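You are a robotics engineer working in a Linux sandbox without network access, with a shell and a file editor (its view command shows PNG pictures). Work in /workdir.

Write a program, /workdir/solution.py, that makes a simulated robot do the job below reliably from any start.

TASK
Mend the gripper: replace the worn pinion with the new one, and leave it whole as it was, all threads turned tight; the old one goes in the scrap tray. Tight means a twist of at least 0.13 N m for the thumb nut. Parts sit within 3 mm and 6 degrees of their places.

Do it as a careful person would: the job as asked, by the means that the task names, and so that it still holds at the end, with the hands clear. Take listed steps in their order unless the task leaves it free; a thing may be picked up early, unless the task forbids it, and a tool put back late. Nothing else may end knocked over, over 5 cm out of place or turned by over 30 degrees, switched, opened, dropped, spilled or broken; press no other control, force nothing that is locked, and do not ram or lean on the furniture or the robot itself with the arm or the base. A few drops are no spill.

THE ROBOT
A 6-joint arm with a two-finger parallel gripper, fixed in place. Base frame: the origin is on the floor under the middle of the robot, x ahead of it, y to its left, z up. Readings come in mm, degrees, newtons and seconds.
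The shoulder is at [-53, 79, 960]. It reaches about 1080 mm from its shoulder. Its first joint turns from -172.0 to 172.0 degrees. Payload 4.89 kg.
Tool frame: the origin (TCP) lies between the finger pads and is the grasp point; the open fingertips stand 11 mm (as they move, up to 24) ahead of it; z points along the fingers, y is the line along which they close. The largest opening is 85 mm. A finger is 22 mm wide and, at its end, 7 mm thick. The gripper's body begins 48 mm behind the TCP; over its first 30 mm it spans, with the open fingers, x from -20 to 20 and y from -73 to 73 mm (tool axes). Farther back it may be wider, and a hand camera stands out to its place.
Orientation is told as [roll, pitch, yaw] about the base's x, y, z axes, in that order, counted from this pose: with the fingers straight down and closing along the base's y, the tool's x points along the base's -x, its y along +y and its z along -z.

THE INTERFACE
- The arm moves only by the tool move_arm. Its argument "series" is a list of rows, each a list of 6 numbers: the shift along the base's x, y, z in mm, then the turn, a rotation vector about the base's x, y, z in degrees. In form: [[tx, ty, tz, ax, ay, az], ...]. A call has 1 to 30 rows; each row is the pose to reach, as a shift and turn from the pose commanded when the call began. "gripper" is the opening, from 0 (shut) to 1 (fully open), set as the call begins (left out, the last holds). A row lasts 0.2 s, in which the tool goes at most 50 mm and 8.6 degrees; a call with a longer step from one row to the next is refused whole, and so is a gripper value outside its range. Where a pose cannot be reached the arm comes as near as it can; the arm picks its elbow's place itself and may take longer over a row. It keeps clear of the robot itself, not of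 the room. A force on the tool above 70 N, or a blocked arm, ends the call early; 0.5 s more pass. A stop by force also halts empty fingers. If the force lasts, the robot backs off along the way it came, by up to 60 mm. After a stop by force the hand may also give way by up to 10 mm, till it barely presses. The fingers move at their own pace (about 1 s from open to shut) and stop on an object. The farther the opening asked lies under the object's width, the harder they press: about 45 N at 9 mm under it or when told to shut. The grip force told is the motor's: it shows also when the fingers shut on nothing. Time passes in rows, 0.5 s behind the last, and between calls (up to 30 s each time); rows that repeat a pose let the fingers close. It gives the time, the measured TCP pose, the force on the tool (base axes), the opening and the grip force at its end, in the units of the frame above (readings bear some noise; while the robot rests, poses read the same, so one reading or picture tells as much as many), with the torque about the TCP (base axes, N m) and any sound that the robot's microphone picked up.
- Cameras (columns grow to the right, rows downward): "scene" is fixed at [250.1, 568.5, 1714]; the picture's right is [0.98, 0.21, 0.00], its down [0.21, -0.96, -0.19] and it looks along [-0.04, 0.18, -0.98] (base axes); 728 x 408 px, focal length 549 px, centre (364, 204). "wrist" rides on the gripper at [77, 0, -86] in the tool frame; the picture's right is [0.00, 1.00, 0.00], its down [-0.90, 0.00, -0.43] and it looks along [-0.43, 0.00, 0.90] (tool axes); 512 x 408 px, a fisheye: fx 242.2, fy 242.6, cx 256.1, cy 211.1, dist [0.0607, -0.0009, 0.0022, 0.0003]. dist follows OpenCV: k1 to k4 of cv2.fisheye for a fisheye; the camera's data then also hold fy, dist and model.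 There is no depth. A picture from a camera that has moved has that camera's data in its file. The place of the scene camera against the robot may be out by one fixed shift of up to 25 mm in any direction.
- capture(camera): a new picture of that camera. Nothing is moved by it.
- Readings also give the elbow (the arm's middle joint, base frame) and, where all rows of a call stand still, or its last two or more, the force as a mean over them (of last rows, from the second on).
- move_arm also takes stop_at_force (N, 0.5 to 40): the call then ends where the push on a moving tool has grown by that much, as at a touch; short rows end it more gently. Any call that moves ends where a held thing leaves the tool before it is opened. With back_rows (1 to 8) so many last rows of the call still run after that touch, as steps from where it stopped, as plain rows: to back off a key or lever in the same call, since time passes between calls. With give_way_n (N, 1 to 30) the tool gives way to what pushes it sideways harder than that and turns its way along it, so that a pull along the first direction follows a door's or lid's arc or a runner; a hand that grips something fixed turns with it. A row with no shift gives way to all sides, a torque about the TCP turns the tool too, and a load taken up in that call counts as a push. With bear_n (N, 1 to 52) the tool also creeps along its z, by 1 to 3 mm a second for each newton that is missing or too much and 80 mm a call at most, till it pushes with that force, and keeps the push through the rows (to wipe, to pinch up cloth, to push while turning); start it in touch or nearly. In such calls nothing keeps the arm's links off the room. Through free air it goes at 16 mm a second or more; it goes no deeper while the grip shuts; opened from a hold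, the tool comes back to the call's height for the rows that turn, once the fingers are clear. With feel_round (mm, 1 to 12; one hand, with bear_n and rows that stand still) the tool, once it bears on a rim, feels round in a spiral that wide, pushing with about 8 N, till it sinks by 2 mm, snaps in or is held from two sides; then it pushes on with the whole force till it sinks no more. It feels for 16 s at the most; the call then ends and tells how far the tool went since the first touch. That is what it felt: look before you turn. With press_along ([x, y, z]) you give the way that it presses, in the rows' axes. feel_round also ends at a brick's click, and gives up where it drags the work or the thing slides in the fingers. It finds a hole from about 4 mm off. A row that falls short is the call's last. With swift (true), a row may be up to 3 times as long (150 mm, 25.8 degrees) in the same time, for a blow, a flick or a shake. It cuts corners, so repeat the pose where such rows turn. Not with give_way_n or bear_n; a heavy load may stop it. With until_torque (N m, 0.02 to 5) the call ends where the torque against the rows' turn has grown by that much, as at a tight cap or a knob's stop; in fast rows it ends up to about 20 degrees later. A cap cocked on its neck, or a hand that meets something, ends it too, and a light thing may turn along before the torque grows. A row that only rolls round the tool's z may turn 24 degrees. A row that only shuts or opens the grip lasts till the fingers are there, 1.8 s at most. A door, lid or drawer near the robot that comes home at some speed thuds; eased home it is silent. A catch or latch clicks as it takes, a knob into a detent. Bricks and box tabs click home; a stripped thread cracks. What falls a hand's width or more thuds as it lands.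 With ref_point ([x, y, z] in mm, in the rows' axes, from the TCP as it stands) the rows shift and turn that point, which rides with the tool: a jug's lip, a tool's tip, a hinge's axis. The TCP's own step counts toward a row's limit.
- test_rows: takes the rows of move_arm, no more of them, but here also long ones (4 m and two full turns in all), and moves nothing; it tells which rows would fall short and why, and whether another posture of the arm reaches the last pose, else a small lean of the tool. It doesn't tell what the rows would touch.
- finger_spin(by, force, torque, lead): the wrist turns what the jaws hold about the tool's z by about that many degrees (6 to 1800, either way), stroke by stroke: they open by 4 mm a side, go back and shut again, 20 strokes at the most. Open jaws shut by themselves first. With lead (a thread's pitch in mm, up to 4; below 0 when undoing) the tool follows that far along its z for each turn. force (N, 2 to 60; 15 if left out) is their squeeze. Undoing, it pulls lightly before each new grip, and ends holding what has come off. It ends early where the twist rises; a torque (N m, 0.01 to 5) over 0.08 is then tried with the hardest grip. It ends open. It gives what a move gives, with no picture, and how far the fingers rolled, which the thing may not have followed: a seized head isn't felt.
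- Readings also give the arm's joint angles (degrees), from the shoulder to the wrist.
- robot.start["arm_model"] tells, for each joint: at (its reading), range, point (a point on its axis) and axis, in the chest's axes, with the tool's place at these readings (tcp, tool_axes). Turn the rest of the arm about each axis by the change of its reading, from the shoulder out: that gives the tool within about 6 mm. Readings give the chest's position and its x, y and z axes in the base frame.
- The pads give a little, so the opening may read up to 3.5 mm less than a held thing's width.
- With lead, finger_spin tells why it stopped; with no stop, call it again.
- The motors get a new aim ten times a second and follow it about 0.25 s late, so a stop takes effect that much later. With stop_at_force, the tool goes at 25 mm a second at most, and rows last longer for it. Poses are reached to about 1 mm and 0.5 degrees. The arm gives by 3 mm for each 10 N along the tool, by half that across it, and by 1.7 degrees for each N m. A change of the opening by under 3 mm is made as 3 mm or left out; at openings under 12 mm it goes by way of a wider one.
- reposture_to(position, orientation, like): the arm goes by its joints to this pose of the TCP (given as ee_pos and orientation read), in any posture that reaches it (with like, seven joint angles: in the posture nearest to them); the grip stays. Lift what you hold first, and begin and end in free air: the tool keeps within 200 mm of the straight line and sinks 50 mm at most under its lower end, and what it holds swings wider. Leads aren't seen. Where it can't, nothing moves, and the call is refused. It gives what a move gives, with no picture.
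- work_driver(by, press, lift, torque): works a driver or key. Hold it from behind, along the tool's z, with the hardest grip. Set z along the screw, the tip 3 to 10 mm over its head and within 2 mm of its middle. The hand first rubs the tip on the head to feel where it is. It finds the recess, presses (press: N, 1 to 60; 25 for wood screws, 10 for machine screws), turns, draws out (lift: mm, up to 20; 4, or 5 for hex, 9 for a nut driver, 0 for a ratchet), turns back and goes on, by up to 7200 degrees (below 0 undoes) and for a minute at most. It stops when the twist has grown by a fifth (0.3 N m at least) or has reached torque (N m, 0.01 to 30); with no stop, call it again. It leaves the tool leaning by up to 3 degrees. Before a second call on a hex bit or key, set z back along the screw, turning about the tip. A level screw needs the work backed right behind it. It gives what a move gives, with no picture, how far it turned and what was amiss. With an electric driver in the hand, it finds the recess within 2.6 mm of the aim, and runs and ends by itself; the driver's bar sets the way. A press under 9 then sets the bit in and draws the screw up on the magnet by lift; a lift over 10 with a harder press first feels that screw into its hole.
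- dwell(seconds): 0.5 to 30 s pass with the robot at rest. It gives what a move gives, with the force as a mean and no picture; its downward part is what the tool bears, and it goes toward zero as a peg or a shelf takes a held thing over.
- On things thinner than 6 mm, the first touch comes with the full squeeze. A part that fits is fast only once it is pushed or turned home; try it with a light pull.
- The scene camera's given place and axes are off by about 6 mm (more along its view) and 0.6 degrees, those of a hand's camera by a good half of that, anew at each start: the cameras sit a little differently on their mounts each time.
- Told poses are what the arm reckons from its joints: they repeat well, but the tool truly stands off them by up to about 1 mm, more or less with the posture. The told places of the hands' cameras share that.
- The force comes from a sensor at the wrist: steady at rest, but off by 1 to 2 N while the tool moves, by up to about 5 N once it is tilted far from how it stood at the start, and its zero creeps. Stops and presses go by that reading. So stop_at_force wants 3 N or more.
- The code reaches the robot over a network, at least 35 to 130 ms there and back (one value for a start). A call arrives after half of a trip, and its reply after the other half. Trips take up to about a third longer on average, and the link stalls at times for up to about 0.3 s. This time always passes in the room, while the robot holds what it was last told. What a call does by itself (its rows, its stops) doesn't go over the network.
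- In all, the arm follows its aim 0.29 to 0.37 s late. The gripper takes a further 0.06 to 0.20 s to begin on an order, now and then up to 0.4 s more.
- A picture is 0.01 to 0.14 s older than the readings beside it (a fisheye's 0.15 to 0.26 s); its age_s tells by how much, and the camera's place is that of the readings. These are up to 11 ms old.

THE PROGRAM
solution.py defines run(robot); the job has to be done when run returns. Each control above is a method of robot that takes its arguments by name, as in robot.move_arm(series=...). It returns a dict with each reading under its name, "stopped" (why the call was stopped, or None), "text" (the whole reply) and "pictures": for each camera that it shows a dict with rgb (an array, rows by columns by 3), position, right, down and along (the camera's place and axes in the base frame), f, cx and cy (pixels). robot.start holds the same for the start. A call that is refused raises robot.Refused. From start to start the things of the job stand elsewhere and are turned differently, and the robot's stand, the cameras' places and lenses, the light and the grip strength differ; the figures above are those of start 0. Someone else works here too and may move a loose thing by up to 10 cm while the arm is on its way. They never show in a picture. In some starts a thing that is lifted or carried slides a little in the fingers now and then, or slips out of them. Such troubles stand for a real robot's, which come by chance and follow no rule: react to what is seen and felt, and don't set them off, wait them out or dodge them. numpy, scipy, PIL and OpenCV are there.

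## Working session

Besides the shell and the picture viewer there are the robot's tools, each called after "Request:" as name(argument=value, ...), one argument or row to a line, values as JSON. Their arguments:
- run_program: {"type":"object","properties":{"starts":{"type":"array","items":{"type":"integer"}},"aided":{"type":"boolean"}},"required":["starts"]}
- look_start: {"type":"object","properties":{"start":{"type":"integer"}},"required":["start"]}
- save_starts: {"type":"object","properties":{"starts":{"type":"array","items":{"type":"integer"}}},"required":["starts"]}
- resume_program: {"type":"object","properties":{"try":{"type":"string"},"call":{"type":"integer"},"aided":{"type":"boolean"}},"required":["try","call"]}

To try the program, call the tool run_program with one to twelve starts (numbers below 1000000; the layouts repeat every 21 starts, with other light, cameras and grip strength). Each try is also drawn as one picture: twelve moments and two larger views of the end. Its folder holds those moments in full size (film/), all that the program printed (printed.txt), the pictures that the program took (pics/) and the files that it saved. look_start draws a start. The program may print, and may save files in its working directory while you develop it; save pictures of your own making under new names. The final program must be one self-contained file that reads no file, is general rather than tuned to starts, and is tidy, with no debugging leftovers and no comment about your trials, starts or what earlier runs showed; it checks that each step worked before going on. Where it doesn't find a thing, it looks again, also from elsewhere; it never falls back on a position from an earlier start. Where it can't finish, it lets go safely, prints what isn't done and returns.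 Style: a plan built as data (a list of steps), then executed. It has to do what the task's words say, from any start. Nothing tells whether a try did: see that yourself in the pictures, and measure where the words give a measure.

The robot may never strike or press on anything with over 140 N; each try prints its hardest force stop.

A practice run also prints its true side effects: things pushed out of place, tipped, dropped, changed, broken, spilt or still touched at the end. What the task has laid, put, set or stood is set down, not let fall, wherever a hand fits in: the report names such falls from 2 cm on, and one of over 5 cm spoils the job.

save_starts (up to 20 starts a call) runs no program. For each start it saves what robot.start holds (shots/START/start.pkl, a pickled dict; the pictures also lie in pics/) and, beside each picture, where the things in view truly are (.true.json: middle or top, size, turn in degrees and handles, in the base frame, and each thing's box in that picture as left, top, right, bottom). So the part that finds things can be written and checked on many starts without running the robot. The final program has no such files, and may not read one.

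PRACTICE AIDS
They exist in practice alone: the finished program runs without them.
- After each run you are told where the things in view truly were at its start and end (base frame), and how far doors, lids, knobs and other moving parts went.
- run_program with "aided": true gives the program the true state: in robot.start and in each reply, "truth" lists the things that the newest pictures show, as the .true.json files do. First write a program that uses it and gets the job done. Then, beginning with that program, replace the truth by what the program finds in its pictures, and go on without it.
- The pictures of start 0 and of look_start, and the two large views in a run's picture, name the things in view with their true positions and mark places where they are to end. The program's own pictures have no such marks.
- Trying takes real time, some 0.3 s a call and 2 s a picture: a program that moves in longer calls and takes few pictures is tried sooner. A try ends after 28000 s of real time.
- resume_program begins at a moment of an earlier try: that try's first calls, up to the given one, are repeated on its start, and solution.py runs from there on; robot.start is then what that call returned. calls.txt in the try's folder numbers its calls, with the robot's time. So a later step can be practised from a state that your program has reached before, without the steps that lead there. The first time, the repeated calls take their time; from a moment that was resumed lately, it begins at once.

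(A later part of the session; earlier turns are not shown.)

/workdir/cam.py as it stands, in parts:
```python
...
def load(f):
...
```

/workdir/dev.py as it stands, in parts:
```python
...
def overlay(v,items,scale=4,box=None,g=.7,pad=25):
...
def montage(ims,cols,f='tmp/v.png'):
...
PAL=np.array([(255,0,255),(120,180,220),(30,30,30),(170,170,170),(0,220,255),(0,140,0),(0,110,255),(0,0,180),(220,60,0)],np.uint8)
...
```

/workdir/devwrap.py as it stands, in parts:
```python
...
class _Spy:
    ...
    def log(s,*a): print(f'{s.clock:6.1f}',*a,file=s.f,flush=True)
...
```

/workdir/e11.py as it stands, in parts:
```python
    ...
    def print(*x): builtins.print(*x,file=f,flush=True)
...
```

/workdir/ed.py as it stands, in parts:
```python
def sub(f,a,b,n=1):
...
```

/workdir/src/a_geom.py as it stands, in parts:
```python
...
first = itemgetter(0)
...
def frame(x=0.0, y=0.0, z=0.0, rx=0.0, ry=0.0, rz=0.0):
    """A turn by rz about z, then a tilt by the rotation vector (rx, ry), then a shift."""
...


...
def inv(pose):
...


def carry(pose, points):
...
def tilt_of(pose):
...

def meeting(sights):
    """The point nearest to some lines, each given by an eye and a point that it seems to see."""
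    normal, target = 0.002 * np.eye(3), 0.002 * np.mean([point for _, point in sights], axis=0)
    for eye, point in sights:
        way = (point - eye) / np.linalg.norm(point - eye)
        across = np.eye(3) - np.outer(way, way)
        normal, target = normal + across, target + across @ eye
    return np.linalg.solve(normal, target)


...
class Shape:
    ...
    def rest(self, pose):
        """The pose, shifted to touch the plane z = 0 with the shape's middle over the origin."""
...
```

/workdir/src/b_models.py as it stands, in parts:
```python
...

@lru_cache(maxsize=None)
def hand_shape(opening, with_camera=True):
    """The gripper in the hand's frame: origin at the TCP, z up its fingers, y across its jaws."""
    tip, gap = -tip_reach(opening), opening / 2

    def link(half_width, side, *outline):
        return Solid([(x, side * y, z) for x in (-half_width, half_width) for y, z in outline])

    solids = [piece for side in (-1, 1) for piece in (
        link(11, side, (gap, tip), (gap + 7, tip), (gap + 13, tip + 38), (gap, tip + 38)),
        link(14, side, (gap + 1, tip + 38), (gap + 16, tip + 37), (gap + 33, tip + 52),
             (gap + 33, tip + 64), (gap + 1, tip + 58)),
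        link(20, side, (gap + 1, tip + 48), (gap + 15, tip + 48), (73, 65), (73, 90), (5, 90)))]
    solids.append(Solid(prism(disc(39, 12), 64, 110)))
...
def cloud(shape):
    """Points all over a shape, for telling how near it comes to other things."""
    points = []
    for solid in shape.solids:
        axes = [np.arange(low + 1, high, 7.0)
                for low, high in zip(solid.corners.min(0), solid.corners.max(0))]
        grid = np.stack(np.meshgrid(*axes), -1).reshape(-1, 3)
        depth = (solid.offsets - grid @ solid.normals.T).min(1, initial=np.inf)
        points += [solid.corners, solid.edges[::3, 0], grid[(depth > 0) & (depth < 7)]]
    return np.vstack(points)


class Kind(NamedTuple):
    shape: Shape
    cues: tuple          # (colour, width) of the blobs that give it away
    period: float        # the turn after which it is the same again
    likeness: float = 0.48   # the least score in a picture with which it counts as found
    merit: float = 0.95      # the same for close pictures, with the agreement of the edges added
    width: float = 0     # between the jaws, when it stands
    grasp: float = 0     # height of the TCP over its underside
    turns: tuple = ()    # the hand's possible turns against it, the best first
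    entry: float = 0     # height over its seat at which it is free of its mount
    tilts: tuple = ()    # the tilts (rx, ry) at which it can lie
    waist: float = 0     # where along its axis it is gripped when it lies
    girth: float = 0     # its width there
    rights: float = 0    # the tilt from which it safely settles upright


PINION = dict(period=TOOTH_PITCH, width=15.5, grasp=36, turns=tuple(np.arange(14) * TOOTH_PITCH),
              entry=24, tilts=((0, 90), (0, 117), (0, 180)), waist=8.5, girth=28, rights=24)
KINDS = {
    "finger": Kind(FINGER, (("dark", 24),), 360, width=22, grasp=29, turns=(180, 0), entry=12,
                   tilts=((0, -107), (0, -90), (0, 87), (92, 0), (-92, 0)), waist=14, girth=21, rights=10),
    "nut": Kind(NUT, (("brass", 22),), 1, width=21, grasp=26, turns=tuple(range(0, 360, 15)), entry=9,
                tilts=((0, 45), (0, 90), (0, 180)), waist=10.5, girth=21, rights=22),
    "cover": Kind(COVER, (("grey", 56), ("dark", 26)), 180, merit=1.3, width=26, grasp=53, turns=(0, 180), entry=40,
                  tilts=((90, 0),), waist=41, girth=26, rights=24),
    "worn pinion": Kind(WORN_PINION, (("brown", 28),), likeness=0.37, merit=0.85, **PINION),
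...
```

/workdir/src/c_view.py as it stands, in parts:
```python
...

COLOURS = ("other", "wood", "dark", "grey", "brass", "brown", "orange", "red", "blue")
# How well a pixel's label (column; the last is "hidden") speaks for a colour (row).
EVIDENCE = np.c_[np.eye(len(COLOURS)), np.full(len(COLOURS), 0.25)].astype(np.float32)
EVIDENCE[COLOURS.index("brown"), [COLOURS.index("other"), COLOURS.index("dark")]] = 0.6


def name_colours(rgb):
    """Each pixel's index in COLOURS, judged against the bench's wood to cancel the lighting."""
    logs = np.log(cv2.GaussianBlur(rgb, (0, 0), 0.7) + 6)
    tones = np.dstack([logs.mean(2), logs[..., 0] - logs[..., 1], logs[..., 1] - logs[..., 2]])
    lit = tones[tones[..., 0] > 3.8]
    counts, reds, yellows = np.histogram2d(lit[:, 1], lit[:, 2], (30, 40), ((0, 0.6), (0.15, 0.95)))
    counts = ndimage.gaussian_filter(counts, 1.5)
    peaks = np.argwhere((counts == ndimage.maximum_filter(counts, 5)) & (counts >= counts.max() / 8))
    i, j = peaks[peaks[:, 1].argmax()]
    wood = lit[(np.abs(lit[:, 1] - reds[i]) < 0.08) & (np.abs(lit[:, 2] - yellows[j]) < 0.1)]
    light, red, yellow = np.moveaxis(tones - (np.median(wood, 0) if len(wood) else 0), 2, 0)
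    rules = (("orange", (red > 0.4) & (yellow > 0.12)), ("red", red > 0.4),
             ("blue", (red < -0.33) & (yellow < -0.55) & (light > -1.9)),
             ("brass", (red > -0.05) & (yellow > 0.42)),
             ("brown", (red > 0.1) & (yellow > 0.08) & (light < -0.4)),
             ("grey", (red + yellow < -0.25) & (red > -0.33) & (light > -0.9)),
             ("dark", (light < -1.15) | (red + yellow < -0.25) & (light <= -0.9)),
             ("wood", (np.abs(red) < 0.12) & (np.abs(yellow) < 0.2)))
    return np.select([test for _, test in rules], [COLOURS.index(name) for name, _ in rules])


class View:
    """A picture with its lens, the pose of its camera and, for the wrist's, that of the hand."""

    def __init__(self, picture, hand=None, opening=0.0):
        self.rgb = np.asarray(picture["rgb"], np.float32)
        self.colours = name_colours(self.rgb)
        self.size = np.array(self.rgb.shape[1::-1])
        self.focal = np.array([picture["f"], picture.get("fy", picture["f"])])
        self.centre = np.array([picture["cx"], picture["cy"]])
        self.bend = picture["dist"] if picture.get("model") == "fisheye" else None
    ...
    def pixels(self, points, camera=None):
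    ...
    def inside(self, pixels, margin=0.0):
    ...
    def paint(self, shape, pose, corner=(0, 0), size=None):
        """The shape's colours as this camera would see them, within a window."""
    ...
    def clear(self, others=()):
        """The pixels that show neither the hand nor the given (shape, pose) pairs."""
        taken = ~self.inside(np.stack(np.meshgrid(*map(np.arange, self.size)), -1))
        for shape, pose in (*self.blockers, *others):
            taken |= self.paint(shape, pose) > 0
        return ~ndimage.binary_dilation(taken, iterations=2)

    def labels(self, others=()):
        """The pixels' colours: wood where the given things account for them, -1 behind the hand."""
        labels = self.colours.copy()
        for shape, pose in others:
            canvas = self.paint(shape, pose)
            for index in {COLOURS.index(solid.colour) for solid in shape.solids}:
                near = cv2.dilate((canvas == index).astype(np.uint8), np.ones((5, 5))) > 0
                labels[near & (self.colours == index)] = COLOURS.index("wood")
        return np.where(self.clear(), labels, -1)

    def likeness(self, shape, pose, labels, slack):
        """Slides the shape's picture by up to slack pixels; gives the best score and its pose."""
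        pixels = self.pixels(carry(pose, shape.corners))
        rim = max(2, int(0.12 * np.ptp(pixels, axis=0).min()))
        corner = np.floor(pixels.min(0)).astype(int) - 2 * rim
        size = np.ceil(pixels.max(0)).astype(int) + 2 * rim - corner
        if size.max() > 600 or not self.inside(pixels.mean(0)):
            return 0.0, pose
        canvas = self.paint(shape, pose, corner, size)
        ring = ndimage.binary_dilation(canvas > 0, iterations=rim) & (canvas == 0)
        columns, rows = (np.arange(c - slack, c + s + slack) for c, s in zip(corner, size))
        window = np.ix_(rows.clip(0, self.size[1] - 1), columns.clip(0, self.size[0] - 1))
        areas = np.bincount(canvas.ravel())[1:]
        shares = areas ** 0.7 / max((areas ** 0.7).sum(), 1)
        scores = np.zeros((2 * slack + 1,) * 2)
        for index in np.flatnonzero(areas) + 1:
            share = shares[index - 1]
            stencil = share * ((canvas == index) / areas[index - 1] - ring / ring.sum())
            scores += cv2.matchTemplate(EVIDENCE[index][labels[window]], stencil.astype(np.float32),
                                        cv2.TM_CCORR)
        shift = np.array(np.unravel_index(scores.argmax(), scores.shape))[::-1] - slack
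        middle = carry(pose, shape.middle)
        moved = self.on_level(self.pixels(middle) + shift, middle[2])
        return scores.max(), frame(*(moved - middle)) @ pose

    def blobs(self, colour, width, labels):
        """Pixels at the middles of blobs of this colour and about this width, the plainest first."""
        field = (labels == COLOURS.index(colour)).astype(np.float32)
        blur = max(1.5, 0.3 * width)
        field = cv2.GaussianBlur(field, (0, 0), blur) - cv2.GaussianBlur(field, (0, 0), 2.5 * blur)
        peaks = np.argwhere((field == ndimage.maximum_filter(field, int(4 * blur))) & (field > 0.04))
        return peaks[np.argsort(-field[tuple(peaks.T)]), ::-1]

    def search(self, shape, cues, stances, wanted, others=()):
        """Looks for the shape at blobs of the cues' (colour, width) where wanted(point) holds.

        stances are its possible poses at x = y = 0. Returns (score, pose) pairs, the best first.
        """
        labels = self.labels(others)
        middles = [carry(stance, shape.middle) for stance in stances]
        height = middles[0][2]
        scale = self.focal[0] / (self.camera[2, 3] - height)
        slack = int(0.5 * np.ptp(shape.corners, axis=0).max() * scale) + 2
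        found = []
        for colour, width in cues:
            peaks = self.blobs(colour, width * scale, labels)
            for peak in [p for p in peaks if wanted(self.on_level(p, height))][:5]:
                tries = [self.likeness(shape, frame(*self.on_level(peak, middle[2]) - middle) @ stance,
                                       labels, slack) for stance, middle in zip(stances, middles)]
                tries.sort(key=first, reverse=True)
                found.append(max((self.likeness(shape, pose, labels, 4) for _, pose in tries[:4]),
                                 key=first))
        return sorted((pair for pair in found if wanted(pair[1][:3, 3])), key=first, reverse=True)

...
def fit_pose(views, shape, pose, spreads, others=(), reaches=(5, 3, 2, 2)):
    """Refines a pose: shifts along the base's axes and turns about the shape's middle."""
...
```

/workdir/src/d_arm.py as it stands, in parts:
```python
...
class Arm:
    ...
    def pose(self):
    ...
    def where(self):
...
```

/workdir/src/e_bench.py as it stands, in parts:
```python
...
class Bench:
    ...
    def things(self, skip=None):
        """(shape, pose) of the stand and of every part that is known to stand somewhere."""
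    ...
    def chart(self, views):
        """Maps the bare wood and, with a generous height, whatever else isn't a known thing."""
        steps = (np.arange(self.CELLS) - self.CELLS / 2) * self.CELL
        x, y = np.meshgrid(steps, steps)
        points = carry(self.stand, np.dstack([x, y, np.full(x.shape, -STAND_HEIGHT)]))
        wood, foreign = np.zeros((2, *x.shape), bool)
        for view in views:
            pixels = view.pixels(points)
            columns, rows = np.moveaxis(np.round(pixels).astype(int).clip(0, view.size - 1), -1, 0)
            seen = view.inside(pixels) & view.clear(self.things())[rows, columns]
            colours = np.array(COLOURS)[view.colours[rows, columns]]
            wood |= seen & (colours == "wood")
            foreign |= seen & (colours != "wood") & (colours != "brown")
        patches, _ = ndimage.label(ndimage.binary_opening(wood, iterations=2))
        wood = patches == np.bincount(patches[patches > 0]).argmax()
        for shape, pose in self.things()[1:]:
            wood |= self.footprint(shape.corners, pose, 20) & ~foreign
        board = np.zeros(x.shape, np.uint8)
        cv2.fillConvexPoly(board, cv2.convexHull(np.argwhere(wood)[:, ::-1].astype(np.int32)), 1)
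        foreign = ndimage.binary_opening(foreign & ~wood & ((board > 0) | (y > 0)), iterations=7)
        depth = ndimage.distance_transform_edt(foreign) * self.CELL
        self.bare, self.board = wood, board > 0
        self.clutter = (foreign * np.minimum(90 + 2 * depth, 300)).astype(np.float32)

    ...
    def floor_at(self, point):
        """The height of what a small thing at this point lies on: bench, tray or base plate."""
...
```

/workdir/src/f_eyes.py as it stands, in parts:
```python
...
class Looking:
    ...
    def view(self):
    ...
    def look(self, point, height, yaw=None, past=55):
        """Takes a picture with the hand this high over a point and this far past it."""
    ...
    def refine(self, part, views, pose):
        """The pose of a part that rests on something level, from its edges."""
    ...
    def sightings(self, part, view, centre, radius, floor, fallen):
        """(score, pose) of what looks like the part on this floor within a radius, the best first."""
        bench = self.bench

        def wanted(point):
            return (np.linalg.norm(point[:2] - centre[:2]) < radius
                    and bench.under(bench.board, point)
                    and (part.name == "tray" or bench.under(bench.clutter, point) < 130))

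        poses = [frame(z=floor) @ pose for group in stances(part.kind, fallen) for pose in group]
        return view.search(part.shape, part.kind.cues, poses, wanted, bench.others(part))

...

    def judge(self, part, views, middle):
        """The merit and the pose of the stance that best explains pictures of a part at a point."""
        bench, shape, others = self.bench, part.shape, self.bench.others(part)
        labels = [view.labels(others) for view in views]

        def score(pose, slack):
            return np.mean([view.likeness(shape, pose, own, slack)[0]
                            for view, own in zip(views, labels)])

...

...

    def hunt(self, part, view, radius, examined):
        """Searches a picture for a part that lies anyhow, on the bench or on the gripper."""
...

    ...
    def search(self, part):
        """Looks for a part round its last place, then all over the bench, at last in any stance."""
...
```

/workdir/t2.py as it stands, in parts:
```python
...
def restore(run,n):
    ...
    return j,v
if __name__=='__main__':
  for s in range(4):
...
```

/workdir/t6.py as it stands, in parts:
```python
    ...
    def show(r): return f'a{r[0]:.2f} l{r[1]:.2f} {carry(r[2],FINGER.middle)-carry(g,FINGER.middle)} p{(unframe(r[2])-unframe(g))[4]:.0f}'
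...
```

View /workdir/tmp/v.png

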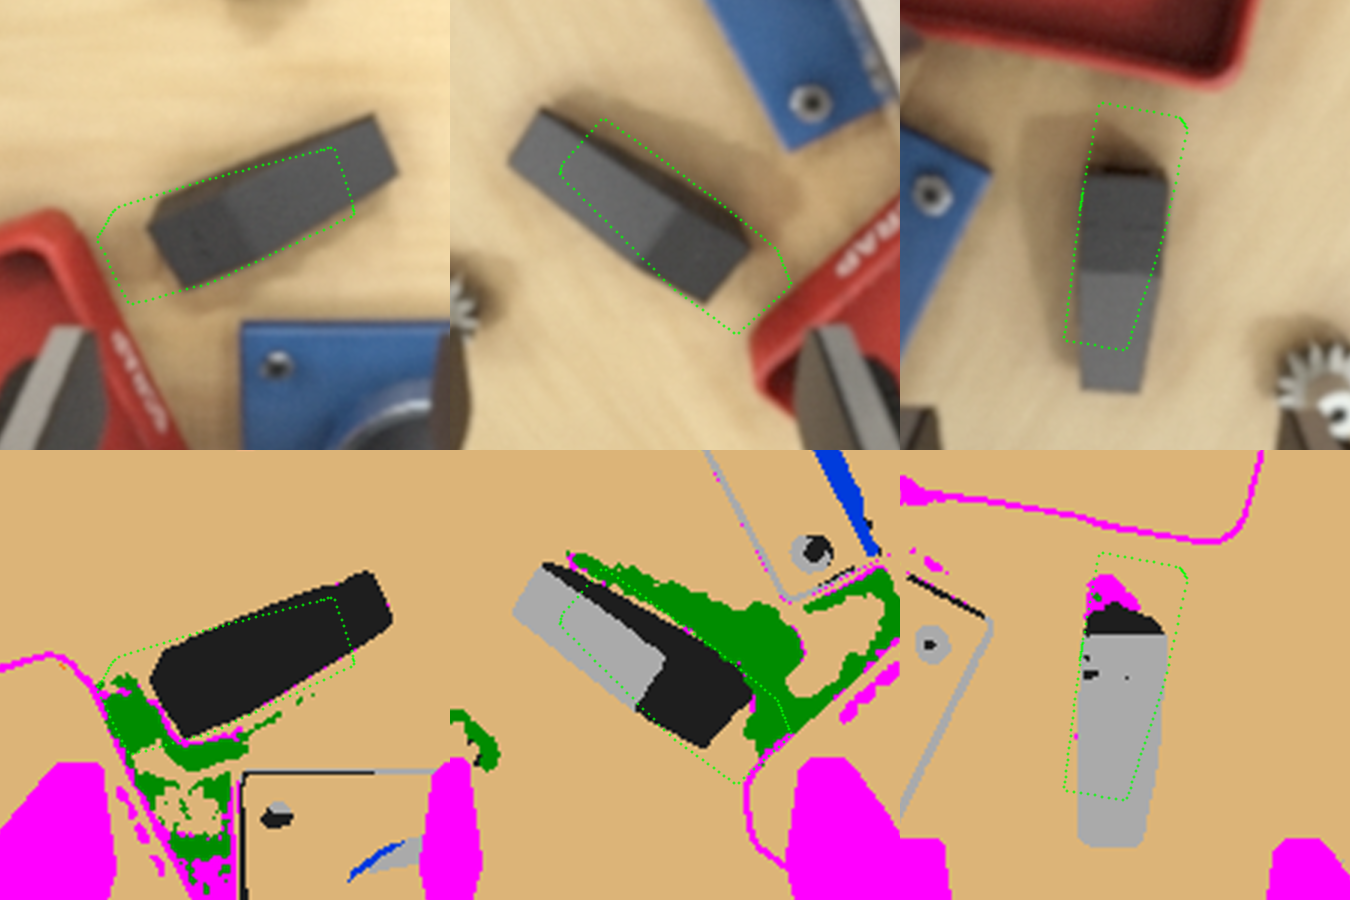

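```bash
cd /workdir && cat > t10.py <<'E'
exec(open('t2.py').read().split("if __name__")[0])
import random,inspect
src=open('src/c_view.py').read(); s=src[src.index('def name_colours'):src.index('    rules =')].replace('name_colours','tones_of')+'    return light,red,yellow\n'; exec(s)
fs=glob.glob('runs/02[123]_*/[0-9]*.pkl'); random.seed(1); random.shuffle(fs); H={}
for f in fs[:500]:
    run,n=f.split('/')[1],int(f[-7:-4]); d=pickle.load(open(f,'rb'))
    if d['stand'] is None or n<10: continue
    j,v=restore(run,n); L,R,Y=tones_of(v.rgb)
    for p in j.parts.values():
        k=p.name.split()[-1] if 'pinion' not in p.name else p.name
        if p.state not in('loose',) or k in('tray',): continue
        if not v.inside(v.pixels(carry(p.pose,p.shape.corners)),4).all() or np.linalg.norm(v.camera[:3,3]-p.pose[:3,3])>300: continue
        c=v.paint(p.shape,p.pose); col=COLOURS.index(p.shape.solids[0].colour); m=ndimage.binary_erosion(c==col,iterations=2)&v.clear(j.bench.things(p))
        if m.sum()<40: continue
        if not p.upright: k+=' lying'
        H.setdefault(k,[]).append(np.r_[np.percentile(L[m],[10,50,90]),np.median(R[m]),np.median(Y[m]),np.bincount(v.colours[m],minlength=9)/m.sum()])
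print(COLOURS)
for k,a in sorted(H.items()):
    a=np.array(a); print(k,len(a)); print('  light med: p5..p95',np.percentile(a[:,1],[5,25,50,75,95]),' p90:',np.percentile(a[:,2],[50,95]),' p10:',np.percentile(a[:,0],[5,50]),'R',np.percentile(a[:,3],[5,50,95]),'Y',np.percentile(a[:,4],[5,50,95])); print('  ',a[:,5:].mean(0))
E
python3 t10.py
```

```text
('other', 'wood', 'dark', 'grey', 'brass', 'brown', 'orange', 'red', 'blue')
cover 40
  light med: p5..p95 [0.29 0.4  0.44 0.48 0.48]  p90: [0.5  0.61]  p10: [-0.75 -0.5 ] R [-0.21 -0.2  -0.18] Y [-0.41 -0.38 -0.33]
   [0.   0.06 0.01 0.93 0.   0.   0.   0.   0.  ]
finger 112
  light med: p5..p95 [-1.89 -1.59 -1.43 -1.3  -1.19]  p90: [-1.11 -0.77]  p10: [-2.1 -1.7] R [-0.13 -0.06 -0.  ] Y [-0.35 -0.26 -0.15]
   [0.01 0.04 0.91 0.03 0.   0.01 0.   0.   0.  ]
finger lying 8
  light med: p5..p95 [-1.55 -1.45 -1.41 -1.4  -1.35]  p90: [-1.33 -0.97]  p10: [-1.73 -1.54] R [-0.21 -0.18 -0.13] Y [-0.43 -0.41 -0.38]
   [0.   0.02 0.98 0.   0.   0.   0.   0.   0.  ]
new pinion 111
  light med: p5..p95 [-0.35 -0.18 -0.06 -0.    0.23]  p90: [0.31 0.55]  p10: [-1.13 -0.45] R [-0.19 -0.16 -0.11] Y [-0.36 -0.31 -0.21]
   [0.   0.11 0.02 0.87 0.   0.   0.   0.   0.  ]
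new pinion lying 7
  light med: p5..p95 [0.1  0.11 0.12 0.16 0.19]  p90: [0.38 0.46]  p10: [-0.65 -0.4 ] R [-0.19 -0.18 -0.17] Y [-0.37 -0.35 -0.34]
   [0.   0.16 0.   0.83 0.   0.01 0.   0.   0.  ]
nut 95
  light med: p5..p95 [-0.76 -0.66 -0.56 -0.51 -0.3 ]  p90: [-0.46 -0.21]  p10: [-1.22 -0.93] R [0.07 0.13 0.18] Y [0.93 1.   1.1 ]
   [0.   0.   0.   0.   0.98 0.   0.02 0.   0.  ]
worn pinion lying 1
  light med: p5..p95 [-1.16 -1.16 -1.16 -1.16 -1.16]  p90: [-0.58 -0.58]  p10: [-1.52 -1.52] R [0.25 0.25 0.25] Y [0.06 0.06 0.06]
   [0.19 0.02 0.17 0.   0.   0.38 0.03 0.22 0.  ]
```

```bash
cd /workdir && cp -r src src_v2 && cat ed.py && grep -h -B1 "in_seat.*nut" runs/02[123]_*/log.txt | grep -o "agree.*" | sort | awk '{print $2}' | tr '\n' ' ' && python3 - <<'E'
from ed import sub
sub('c_view.py','''COLOURS = ("other", "wood", "dark", "grey", "brass", "brown", "orange", "red", "blue")
# How well a pixel's label (column; the last is "hidden") speaks for a colour (row).
EVIDENCE = np.c_[np.eye(len(COLOURS)), np.full(len(COLOURS), 0.25)].astype(np.float32)
EVIDENCE[COLOURS.index("brown"), [COLOURS.index("other"), COLOURS.index("dark")]] = 0.6
''','''COLOURS = ("other", "wood", "dark", "dim", "grey", "brass", "brown", "orange", "red", "blue")
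LOOKS_LIKE = {("dark", "dim"): 0.85, ("grey", "dim"): 0.7, ("brown", "dark"): 0.6,
              ("brown", "other"): 0.6, ("brown", "red"): 0.4}
# How well a pixel's label (column) speaks for a colour (row). The labels are the colours, the
# same again where a known thing accounts for them, and one for what is hidden.
PLAIN = np.array([[LOOKS_LIKE.get((a, b), a == b) for b in COLOURS] for a in COLOURS], np.float32)
EVIDENCE = np.c_[PLAIN, 0.3 * PLAIN, np.full(len(COLOURS), 0.25, np.float32)]
''')
sub('c_view.py','''             ("grey", (red + yellow < -0.25) & (red > -0.33) & (light > -0.9)),
             ("dark", (light < -1.15) | (red + yellow < -0.25) & (light <= -0.9)),
''','''             ("grey", neutral & (light > -0.45)), ("dim", neutral & (light > -0.95)),
             ("dark", (light < -1.15) | (red + yellow < -0.25) & (light <= -0.9)),
''')
sub('c_view.py','''    rules = (("orange"''','''    neutral = (red + yellow < -0.25) & (red > -0.33)
    rules = (("orange"''')
sub('c_view.py','''        """The pixels' colours: wood where the given things account for them, -1 behind the hand."""
        labels = self.colours.copy()
        for shape, pose in others:
            canvas = self.paint(shape, pose)
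            for index in {COLOURS.index(solid.colour) for solid in shape.solids}:
                near = cv2.dilate((canvas == index).astype(np.uint8), np.ones((5, 5))) > 0
                labels[near & (self.colours == index)] = COLOURS.index("wood")
        return np.where(self.clear(), labels, -1)

    def likeness(self, shape, pose, labels, slack):
        """Slides the shape's picture by up to slack pixels; gives the best score and its pose."""
        pixels''','''        """Each pixel's column in EVIDENCE, where these (shape, pose) pairs are known."""
        known = np.zeros(self.colours.shape, bool)
        for shape, pose in others:
            canvas = self.paint(shape, pose)
            for index in {COLOURS.index(solid.colour) for solid in shape.solids}:
                near = cv2.dilate((canvas == index).astype(np.uint8), np.ones((5, 5))) > 0
                known |= near & (PLAIN[index][self.colours] > 0.65)
        return np.where(self.clear(), self.colours + len(COLOURS) * known, -1)

    def scores(self, shape, pose, labels, slack):
        """How well the shape's picture fits the labels, for each slide by up to slack pixels."""
        scores = np.zeros((2 * slack + 1,) * 2)
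        pixels''')
sub('c_view.py','''            return 0.0, pose
        canvas''','''            return scores
        canvas''')
sub('c_view.py','''        scores = np.zeros((2 * slack + 1,) * 2)
        for index in np.flat''','''        for index in np.flat''')
sub('c_view.py','''                                        cv2.TM_CCORR)
        shift = np''','''                                        cv2.TM_CCORR)
        return scores

    def likeness(self, shape, pose, labels, slack):
        """The best score within a slide of slack pixels, and the pose that it stands for."""
        scores = self.scores(shape, pose, labels, slack)
        shift = np''')
sub('c_view.py','''    def blobs(self, colour, width, labels):
        """Pixels at the middles of blobs of this colour and about this width, the plainest first."""
        field = (labels == COLOURS.index(colour)).astype(np.float32)
        blur = max(1.5, 0.3 * width)
        field = cv2.GaussianBlur(field, (0, 0), blur) - cv2.GaussianBlur(field, (0, 0), 2.5 * blur)
        peaks = np.argwhere((field == ndimage.maximum_filter(field, int(4 * blur))) & (field > 0.04))
        return peaks[np.argsort(-field[tuple(peaks.T)]), ::-1]

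''','''    def sample(self, image, points):
        """The image's values where these points show."""
        pixels = np.round(self.pixels(points)).astype(int).clip(0, self.size - 1)
        return image[pixels[..., 1], pixels[..., 0]]

''')
sub('c_view.py','''            peaks = self.blobs(colour, width * scale, labels)
''','''            field = blobs(colour, width * scale, labels)
            highest = ndimage.maximum_filter(field, int(max(6, 1.2 * width * scale)))
            peaks = np.argwhere((field == highest) & (field > 0.04))
            peaks = peaks[np.argsort(-field[tuple(peaks.T)]), ::-1]
''')
sub('c_view.py','''class View:
''','''def blobs(colour, width, labels):
    """How much each pixel looks like the middle of a blob of this colour and about this width."""
    field = (EVIDENCE[COLOURS.index(colour)][labels] > 0.65).astype(np.float32)
    blur = max(1.5, 0.3 * width)
    return cv2.GaussianBlur(field, (0, 0), blur) - cv2.GaussianBlur(field, (0, 0), 2.5 * blur)


class View:
''')
sub('e_bench.py','''            pixels = view.pixels(points)
            columns, rows = np.moveaxis(np.round(pixels).astype(int).clip(0, view.size - 1), -1, 0)
            seen = view.inside(pixels) & view.clear(self.things())[rows, columns]
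            colours = np.array(COLOURS)[view.colours[rows, columns]]
''','''            seen = view.sample(view.clear(self.things()), points)
            colours = np.array(COLOURS)[view.sample(view.colours, points)]
''')
sub('c_view.py','''        taken = ~self.inside(np.stack(np.meshgrid(*map(np.arange, self.size)), -1))''','''        taken = ~self.inside(lattice(*map(np.arange, self.size)).swapaxes(0, 1), 1)''')
sub('a_geom.py','''def meeting(sights):
    """The point nearest to some lines, each given by an eye and a point that it seems to see."""
    normal, target = 0.002 * np.eye(3), 0.002 * np.mean([point for _, point in sights], axis=0)
    for eye, point in sights:
        way = (point - eye) / np.linalg.norm(point - eye)
        across = np.eye(3) - np.outer(way, way)
        normal, target = normal + across, target + across @ eye
    return np.linalg.solve(normal, target)
''','''def lattice(*axes):
    return np.stack(np.meshgrid(*axes, indexing="ij"), -1)
''')
sub('b_models.py','''np.stack(np.meshgrid(*axes), -1).reshape(-1, 3)''','''lattice(*axes).reshape(-1, 3)''')
E
sed -i 's/^PAL=np.array(\[(255,0,255),(120,180,220),(30,30,30),(170,170,170),\(.*\)\],np.uint8)/PAL=np.array([(255,0,255),(120,180,220),(30,30,30),(100,100,100),(190,190,190),\1],np.uint8); PAL=np.vstack([PAL,PAL\/\/3+150,[(255,255,0)]]).astype(np.uint8)/' dev.py; grep -n PAL= dev.py
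```

```text
def sub(f,a,b,n=1):
    f='/workdir/src/'+f if not f.startswith('/') and '/' not in f and f[1]=='_' else f
    s=open(f).read(); assert s.count(a)>=1,(f,a); assert n==0 or s.count(a)==1,('many',f,a); open(f,'w').write(s.replace(a,b))
0.82 0.86 0.87 0.88 0.88 0.88 0.89 0.89 0.90 0.90 0.91 0.92 0.92 0.93 0.93 0.94 0.95 33:PAL=np.array([(255,0,255),(120,180,220),(30,30,30),(100,100,100),(190,190,190),(0,220,255),(0,140,0),(0,110,255),(0,0,180),(220,60,0)],np.uint8); PAL=np.vstack([PAL,PAL//3+150,[(255,255,0)]]).astype(np.uint8)
```

```bash
cd /workdir && python3 - <<'E'
from ed import sub
s=open('src/b_models.py').read(); i=s.index('@lru_cache(maxsize=None)\ndef stances')
s=s[:i]+'''@lru_cache(maxsize=None)
def stances(kind, tilt):
    """The poses, for all yaws, in which a part with this tilt touches a floor at the origin."""
    period = kind.period if tilt in ((0, 0), (0, 180)) else 360
    return [kind.shape.rest(frame(rz=yaw) @ frame(0, 0, 0, *tilt))
            for yaw in np.arange(0, period, 12 if kind.period > 90 else 30)]


def leanings(kind):
    """Tilts at which a part may lean on something."""
    sides = ((0, 1), (1, 0), (0, -1), (-1, 0))[:max(1, int(kind.period / 90))]
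    return [(angle * x, angle * y) for angle in (28, 62, 140) for x, y in sides]
'''
open('src/b_models.py','w').write(s)
sub('b_models.py','''    tilts: tuple = ()    # the tilts (rx, ry) at which it can lie''','''    tilts: tuple = ()    # the tilts (rx, ry) at which it can stand or lie''')
sub('b_models.py','tilts=((0, 90), (0, 117)','tilts=((0, 0), (0, 90), (0, 117)')
sub('b_models.py','tilts=((0, -107)','tilts=((0, 0), (0, -107)')
sub('b_models.py','tilts=((0, 45)','tilts=((0, 0), (0, 45)')
sub('b_models.py','tilts=((90, 0),)','tilts=((0, 0), (90, 0))')
s=open('src/f_eyes.py').read(); i=s.index('    def judge('); k=s.index('    def hunt(')
s=s[:i]+'''    def centre(self, part, views, labels, near):
        """The point in space, near a guess, at which all the pictures show the part's colours."""
        steps = np.arange(-66, 67, 4)
        points = lattice(near[0] + steps, near[1] + steps, self.bench.top + 76 + steps).reshape(-1, 3)
        total = sum(view.sample(blobs(colour, width * view.scale(near), own), points)
                    for view, own in zip(views, labels) for colour, width in part.kind.cues)
        return points[total.argmax()]

    def judge(self, part, views, near):
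        """The merit and the pose that best explain pictures of a fallen part near a point."""
        bench, shape, others = self.bench, part.shape, self.bench.others(part)
        labels = [view.labels(others) for view in views]
        middle = self.centre(part, views, labels, near)
        steps = np.linspace(-1, 1, 17) * (0.25 * np.ptp(shape.corners, axis=0).max() + 6)
        shifts = lattice(steps, steps, np.arange(-16, 17, 2)).reshape(-1, 3)
        slides = [np.round(v.pixels(middle + shifts) - v.pixels(middle)).astype(int) for v in views]
        slack = np.abs(slides).max()

        def match(stance):
            pose = frame(*middle - carry(stance, shape.middle)) @ stance
            total = sum(view.scores(shape, pose, own, slack)[tuple((slide + slack).T[::-1])]
                        for view, own, slide in zip(views, labels, slides))
            total[pose[2, 3] - stance[2, 3] + shifts[:, 2] < bench.top - 3] = -1
            return total.max(), frame(*shifts[total.argmax()]) @ pose

        def verdict(pose, spreads, reaches, handicap):
            pose, agreement = fit_pose(views, shape, pose, spreads, others, reaches)
            score = np.mean([v.likeness(shape, pose, own, 1)[0] for v, own in zip(views, labels)])
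            return score + agreement - handicap, pose

        verdicts = []
        for tilt in (*part.kind.tilts, *leanings(part.kind)):
            _, pose = max(map(match, stances(part.kind, tilt)), key=first)
            pose, _ = fit_pose(views, shape, pose, (3, 3, 3, 0, 0, 10), others, (5, 4, 3))
            verdicts.append(verdict(pose, (2, 2, 2, 5, 5, 5), (5, 4, 3, 2, 2), 0.12))
            if tilt in part.kind.tilts:
                rise = bench.floor_at(middle) - carry(pose, shape.corners)[:, 2].min()
                verdicts.append(verdict(frame(z=rise * (rise > -5)) @ pose,
                                        (2, 2, 2 * (rise <= -5), 0, 0, 5), (3, 2, 2), 0))
        return max(verdicts, key=first)

    def examine(self, part, pose):
        """Looks closely from three sides at what may be a fallen part, and notes how it lies."""
        middle = carry(pose, part.shape.middle)
        floor = carry(pose, part.shape.corners)[:, 2].min()
        views = [self.look((*middle[:2], floor), 105, self.heading + turn, 0)
                 for turn in (90, -30, 210)]
        merit, pose = self.judge(part, views, middle)
        if merit < part.kind.merit:
            return False
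        part.pose, part.state = pose, "loose"
        part.fell = not part.upright or part.bottom > self.bench.top + 8
        if not part.fell:
            part.pose = self.refine(part, views, pose)[0]
        return True

'''+s[k:]
open('src/f_eyes.py','w').write(s)
sub('f_eyes.py','''        poses = [frame(z=floor) @ pose for group in stances(part.kind, fallen) for pose in group]
''','''        poses = [frame(z=floor) @ pose for tilt in (part.kind.tilts if fallen else [(0, 0)])
                 for pose in stances(part.kind, tilt)]
''')
sub('c_view.py','''    def sample(self''','''    def scale(self, point):
        """Pixels to a millimetre at this point."""
        return self.focal[0] / np.linalg.norm(self.camera[:3, 3] - point)

    def sample(self''')
E
cat > t11.py <<'E'
# offline test of judge on all logged examine triples
exec(open('t2.py').read().split("if __name__")[0])
import re,sys
from multiprocessing import Pool
cv2.setNumThreads(1)
TN=lambda name:{'cover':'gear cover'}.get(name,'gripper finger' if 'finger' in name else 'thumb nut' if 'nut' in name else name)
def cases(pat,most=3):
    out=[]
    for f in sorted(glob.glob(f'runs/{pat}/log.txt')):
        run=f.split('/')[1]; pics=[]; cnt={}
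        for l in open(f):
            m=re.search(r' pic (\d+)',l)
            if m: pics.append(int(m[1]))
            m=re.search(r'> examine (True|False) (.*?) (loose|lost).*true (\[.*?\])',l)
            if m:
                k=(m[2],m[4]); cnt[k]=cnt.get(k,0)+1
                if cnt[k]<=(most if m[1]=='False' else 1): out.append((run,pics[-3:],m[2],m[1]))
    return out
def one(c,show=False):
    run,ns,name,old=c
    j,_=restore(run,ns[0]); vs=[restore(run,n)[1] for n in ns]; p=j.parts[name]; p.fell=True
    near=np.mean([v.hand[:3,3] for v in vs],0); near[2]=j.bench.top+10
    t0=time.time(); merit,pose=j.judge(p,vs,near); c0=carry(pose,p.shape.middle)
    ts=[t for v in vs for t in v.truth if t['name']==TN(name) and not any(o is not p and o.kind is p.kind and o.state in('loose','mounted') and np.linalg.norm(carry(o.pose,o.shape.middle)-t['centre'])<8 for o in j.parts.values())]
    t=min(ts,key=lambda t:np.linalg.norm(c0-t['centre'])) if ts else None
    e=np.linalg.norm(c0-t['centre']) if t else -1
    s=f"{run[:3]}_{run[9:]} {ns[0]} {name} old {old[0]} merit {merit:.2f} err {e:.0f} tilt {tilt_of(pose):.0f}/{t and t['tilt']} off {t and np.linalg.norm((near-t['centre'])[:2]):.0f} st {t and carry(inv(j.bench.stand),t['centre']).round().astype(int)} {time.time()-t0:.0f}s" if t else f'{run} {ns} {name} merit {merit:.2f} no truth'
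    if show:
        a=[overlay(v,[(p.shape,pose)],2,(show,show)) for v in vs]
        for v in vs:
            w=copy(v); w.rgb=PAL[v.labels(j.bench.others(p))][...,::-1].astype(np.float32); a.append(overlay(w,[(p.shape,pose)],2,(show,show),g=1))
        print(s); return a
    return s
if __name__=='__main__':
    cs=cases(sys.argv[1]); print(len(cs))
    with Pool(2) as P:
        for s in P.imap(one,cs): print(s,flush=True)
E
OMP_NUM_THREADS=1 OPENBLAS_NUM_THREADS=1 timeout 570 python3 t11.py '023*'
```

```text
39
023_0 16 right finger old T merit 0.76 err 21 tilt 92/0 off 2 st [-180    5  -42] 7s
023_0 23 left nut old T merit 1.62 err 1 tilt 0/0 off 1 st [-240  -70  -68] 1s
023_10 12 left finger old T merit 1.70 err 1 tilt 107/107 off 1 st [-146  -43  -67] 8s
023_10 18 left finger old T merit 1.43 err 1 tilt 107/107 off 1 st [-109    3  -67] 6s
023_12 16 right finger old F merit 1.54 err 1 tilt 87/86 off 3 st [ 49 -94 -64] 8s
023_12 22 right finger old F merit 1.62 err 1 tilt 87/86 off 6 st [ 49 -94 -64] 7s
023_12 25 right finger old F merit 0.72 err 560 tilt 92/86 off 553 st [ 49 -94 -64] 8s
023_19 26 right nut old T merit 1.03 err 2 tilt 78/90 off 2 st [173 -53 -60] 1s
023_19 53 right nut old T merit 1.09 err 2 tilt 77/90 off 4 st [171 -55 -60] 1s
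023_19 64 right nut old T merit 1.16 err 0 tilt 90/90 off 1 st [176 -54 -60] 1s
023_19 80 right nut old T merit 1.08 err 1 tilt 77/90 off 4 st [174 -57 -60] 1s
023_19 100 right nut old T merit 1.00 err 5 tilt 90/90 off 2 st [179 -55 -60] 1s
023_3 16 right finger old F merit 1.55 err 1 tilt 87/86 off 12 st [ 73 -79 -64] 9s
023_3 27 right finger old T merit 1.80 err 1 tilt 87/86 off 1 st [ 201 -190  -64] 6s
023_3 43 right nut old T merit 1.57 err 1 tilt 0/0 off 3 st [-140 -131  -45] 1s
023_3 56 new pinion old F merit 0.62 err 254 tilt 0/0 off 170 st [-140 -131  -64] 1s
023_3 59 new pinion old F merit 1.01 err 3 tilt 117/0 off 98 st [-140 -131  -64] 1s
023_3 63 new pinion old F merit 0.65 err 250 tilt 0/0 off 199 st [-140 -131  -64] 2s
023_4 12 left finger old T merit 1.65 err 0 tilt 92/93 off 4 st [-125  -89  -64] 5s
023_4 23 right finger old T merit 1.23 err 0 tilt 92/93 off 5 st [-107   96  -64] 6s
023_4 30 right finger old T merit 1.69 err 0 tilt 92/93 off 2 st [-109   99  -64] 4s
023_5 26 right nut old T merit 1.66 err 1 tilt 0/0 off 2 st [-115  -92  -69] 1s
023_5 32 cover old F merit 0.80 err 169 tilt 140/139 off 130 st [  36 -150  -52] 6s
023_5 36 cover old F merit 1.33 err 4 tilt 139/139 off 4 st [  36 -150  -52] 9s
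023_5 40 cover old F merit 1.35 err 0 tilt 139/139 off 118 st [  36 -150  -52] 6s
023_6 20 left nut old T merit 1.54 err 1 tilt 0/0 off 2 st [-78   0  42] 1s
023_7 16 right finger old T merit 1.80 err 0 tilt 92/93 off 1 st [255 125 -64] 5s
023_7 22 right finger old T merit 1.68 err 1 tilt 92/93 off 0 st [ 320 -100  -64] 5s
023_7 33 left nut old T merit 1.65 err 1 tilt 0/0 off 1 st [-138  -22  -68] 1s
023_8 12 left finger old T merit 0.75 err 30 tilt 92/0 off 3 st [-138  -58  -41] 6s
023_8 23 left nut old T merit 1.58 err 1 tilt 0/0 off 1 st [-241  -40  -67] 1s
023_9 14 left finger old T merit 0.96 err 4 tilt 0/0 off 7 st [-226   65  -42] 8s
023_9 25 right finger old F merit 0.60 err 13 tilt 27/17 off 25 st [-34  -1  67] 6s
023_9 28 right finger old F merit 0.53 err 25 tilt 87/17 off 85 st [-34  -1  67] 12s
023_9 33 right finger old F merit 0.41 err 78 tilt 90/17 off 111 st [-34  -1  67] 8s
023_9 59 right finger old F merit 0.57 err 9 tilt 32/10 off 59 st [-28   2  66] 11s
023_9 62 right finger old F merit 0.75 err 337 tilt 92/10 off 322 st [-28   2  66] 4s
023_9 66 right finger old F merit 0.58 err 374 tilt 87/10 off 339 st [-28   2  66] 5s
023_9 69 right finger old F merit 0.73 err 6 tilt 0/10 off 54 st [-28   2  66] 10s
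```

```bash
cd /workdir && cat > t12.py <<'E'
exec(open('t11.py').read().split("if __name__")[0])
ims=[]
for a in sys.argv[2:]:
    r,n,name=a.split(':'); n=int(n); ims+=one((r.replace('_','_start'),[n,n+1,n+2],name.replace('-',' '),'?'),int(sys.argv[1]))
montage(ims,6)
E
python3 t12.py 130 023_0:16:right-finger 023_9:25:right-finger 023_9:69:right-finger 023_3:59:new-pinion 023_19:26:right-nut
```

```text
Traceback (most recent call last):
  File "/workdir/t12.py", line 1, in <module>
    exec(open('t11.py').read().split("if __name__")[0])
    ~~~~^^^^^^^^^^^^^^^^^^^^^^^^^^^^^^^^^^^^^^^^^^^^^^^
  File "<string>", line 2
    exec(open('t2.py').read().split("
                                    ^
SyntaxError: unterminated string literal (detected at line 2)
```

View /workdir/tmp/v.png

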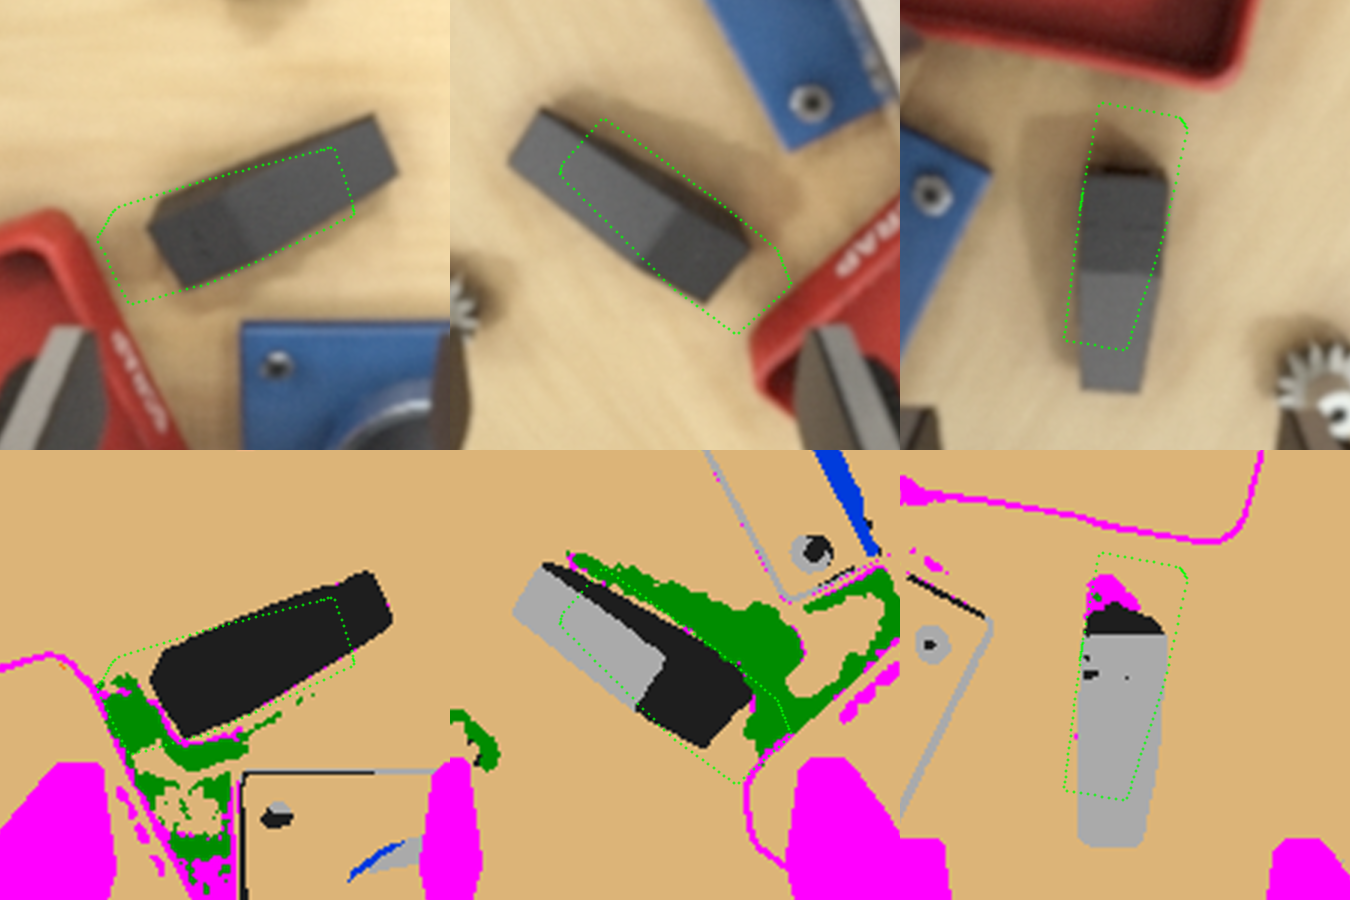

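```bash
cd /workdir && sed -i "1s/.*/exec(open('t11.py').read().rsplit('if __name__',1)[0])/" t12.py && python3 t12.py 130 023_0:16:right-finger 023_9:25:right-finger 023_9:69:right-finger 023_3:59:new-pinion 023_19:26:right-nut
```

```text
023_0 16 right finger old ? merit 0.76 err 21 tilt 92/0 off 2 st [-180    5  -42] 5s
023_9 25 right finger old ? merit 0.60 err 13 tilt 27/17 off 25 st [-34  -1  67] 5s
023_9 69 right finger old ? merit 0.73 err 6 tilt 0/10 off 54 st [-28   2  66] 9s
023_3 59 new pinion old ? merit 1.01 err 3 tilt 117/0 off 98 st [-140 -131  -64] 1s
023_19 26 right nut old ? merit 1.03 err 2 tilt 78/90 off 2 st [173 -53 -60] 1s
```

View /workdir/tmp/v.png

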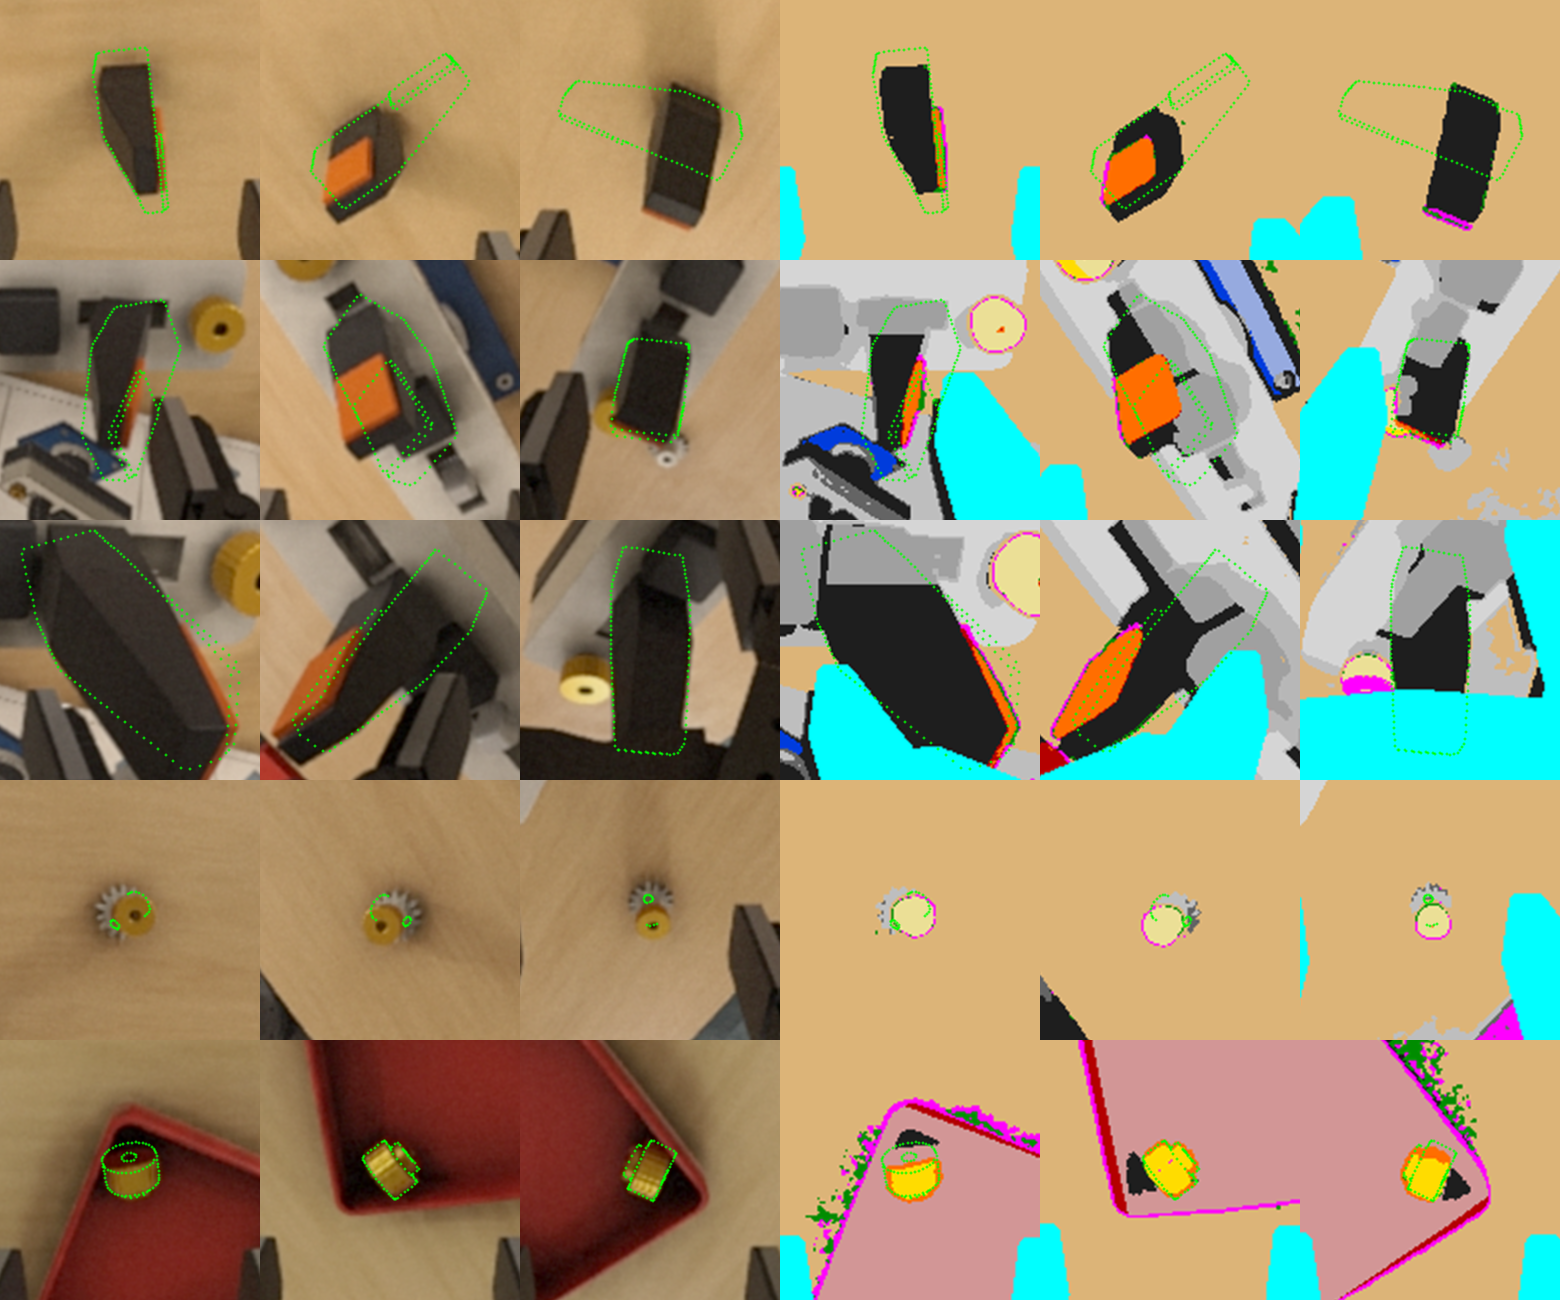

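```bash
cd /workdir && python3 - <<'E'
from ed import sub
sub('f_eyes.py','''np.arange(-16, 17, 2)).reshape(-1, 3)''','''np.arange(-20, 21, 2)).reshape(-1, 3)''')
sub('f_eyes.py','''            pose = frame(*middle - carry(stance, shape.middle)) @ stance
''','''            floor = max(bench.top, middle[2] - carry(stance, shape.middle)[2])
            pose = frame(*middle[:2], floor) @ stance
''')
sub('f_eyes.py','''total[pose[2, 3] - stance[2, 3] + shifts[:, 2] < bench.top - 3] = -1''','''total[floor + shifts[:, 2] < bench.top - 3] = -1''')
E
python3 t12.py 130 023_0:16:right-finger 023_8:12:left-finger 023_9:14:left-finger 023_9:25:right-finger 023_9:28:right-finger 023_9:59:right-finger 023_9:69:right-finger 023_10:18:left-finger
```

```text
023_0 16 right finger old ? merit 1.73 err 0 tilt 0/0 off 2 st [-180    5  -42] 9s
023_8 12 left finger old ? merit 1.66 err 1 tilt 0/0 off 3 st [-138  -58  -41] 8s
023_9 14 left finger old ? merit 0.91 err 9 tilt 0/0 off 7 st [-226   65  -42] 6s
023_9 25 right finger old ? merit 0.58 err 19 tilt 87/17 off 25 st [-34  -1  67] 5s
023_9 28 right finger old ? merit 0.53 err 25 tilt 87/17 off 85 st [-34  -1  67] 10s
023_9 59 right finger old ? merit 0.57 err 9 tilt 32/10 off 59 st [-28   2  66] 8s
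023_9 69 right finger old ? merit 0.73 err 6 tilt 0/10 off 54 st [-28   2  66] 10s
023_10 18 left finger old ? merit 1.43 err 1 tilt 107/107 off 1 st [-109    3  -67] 5s
```

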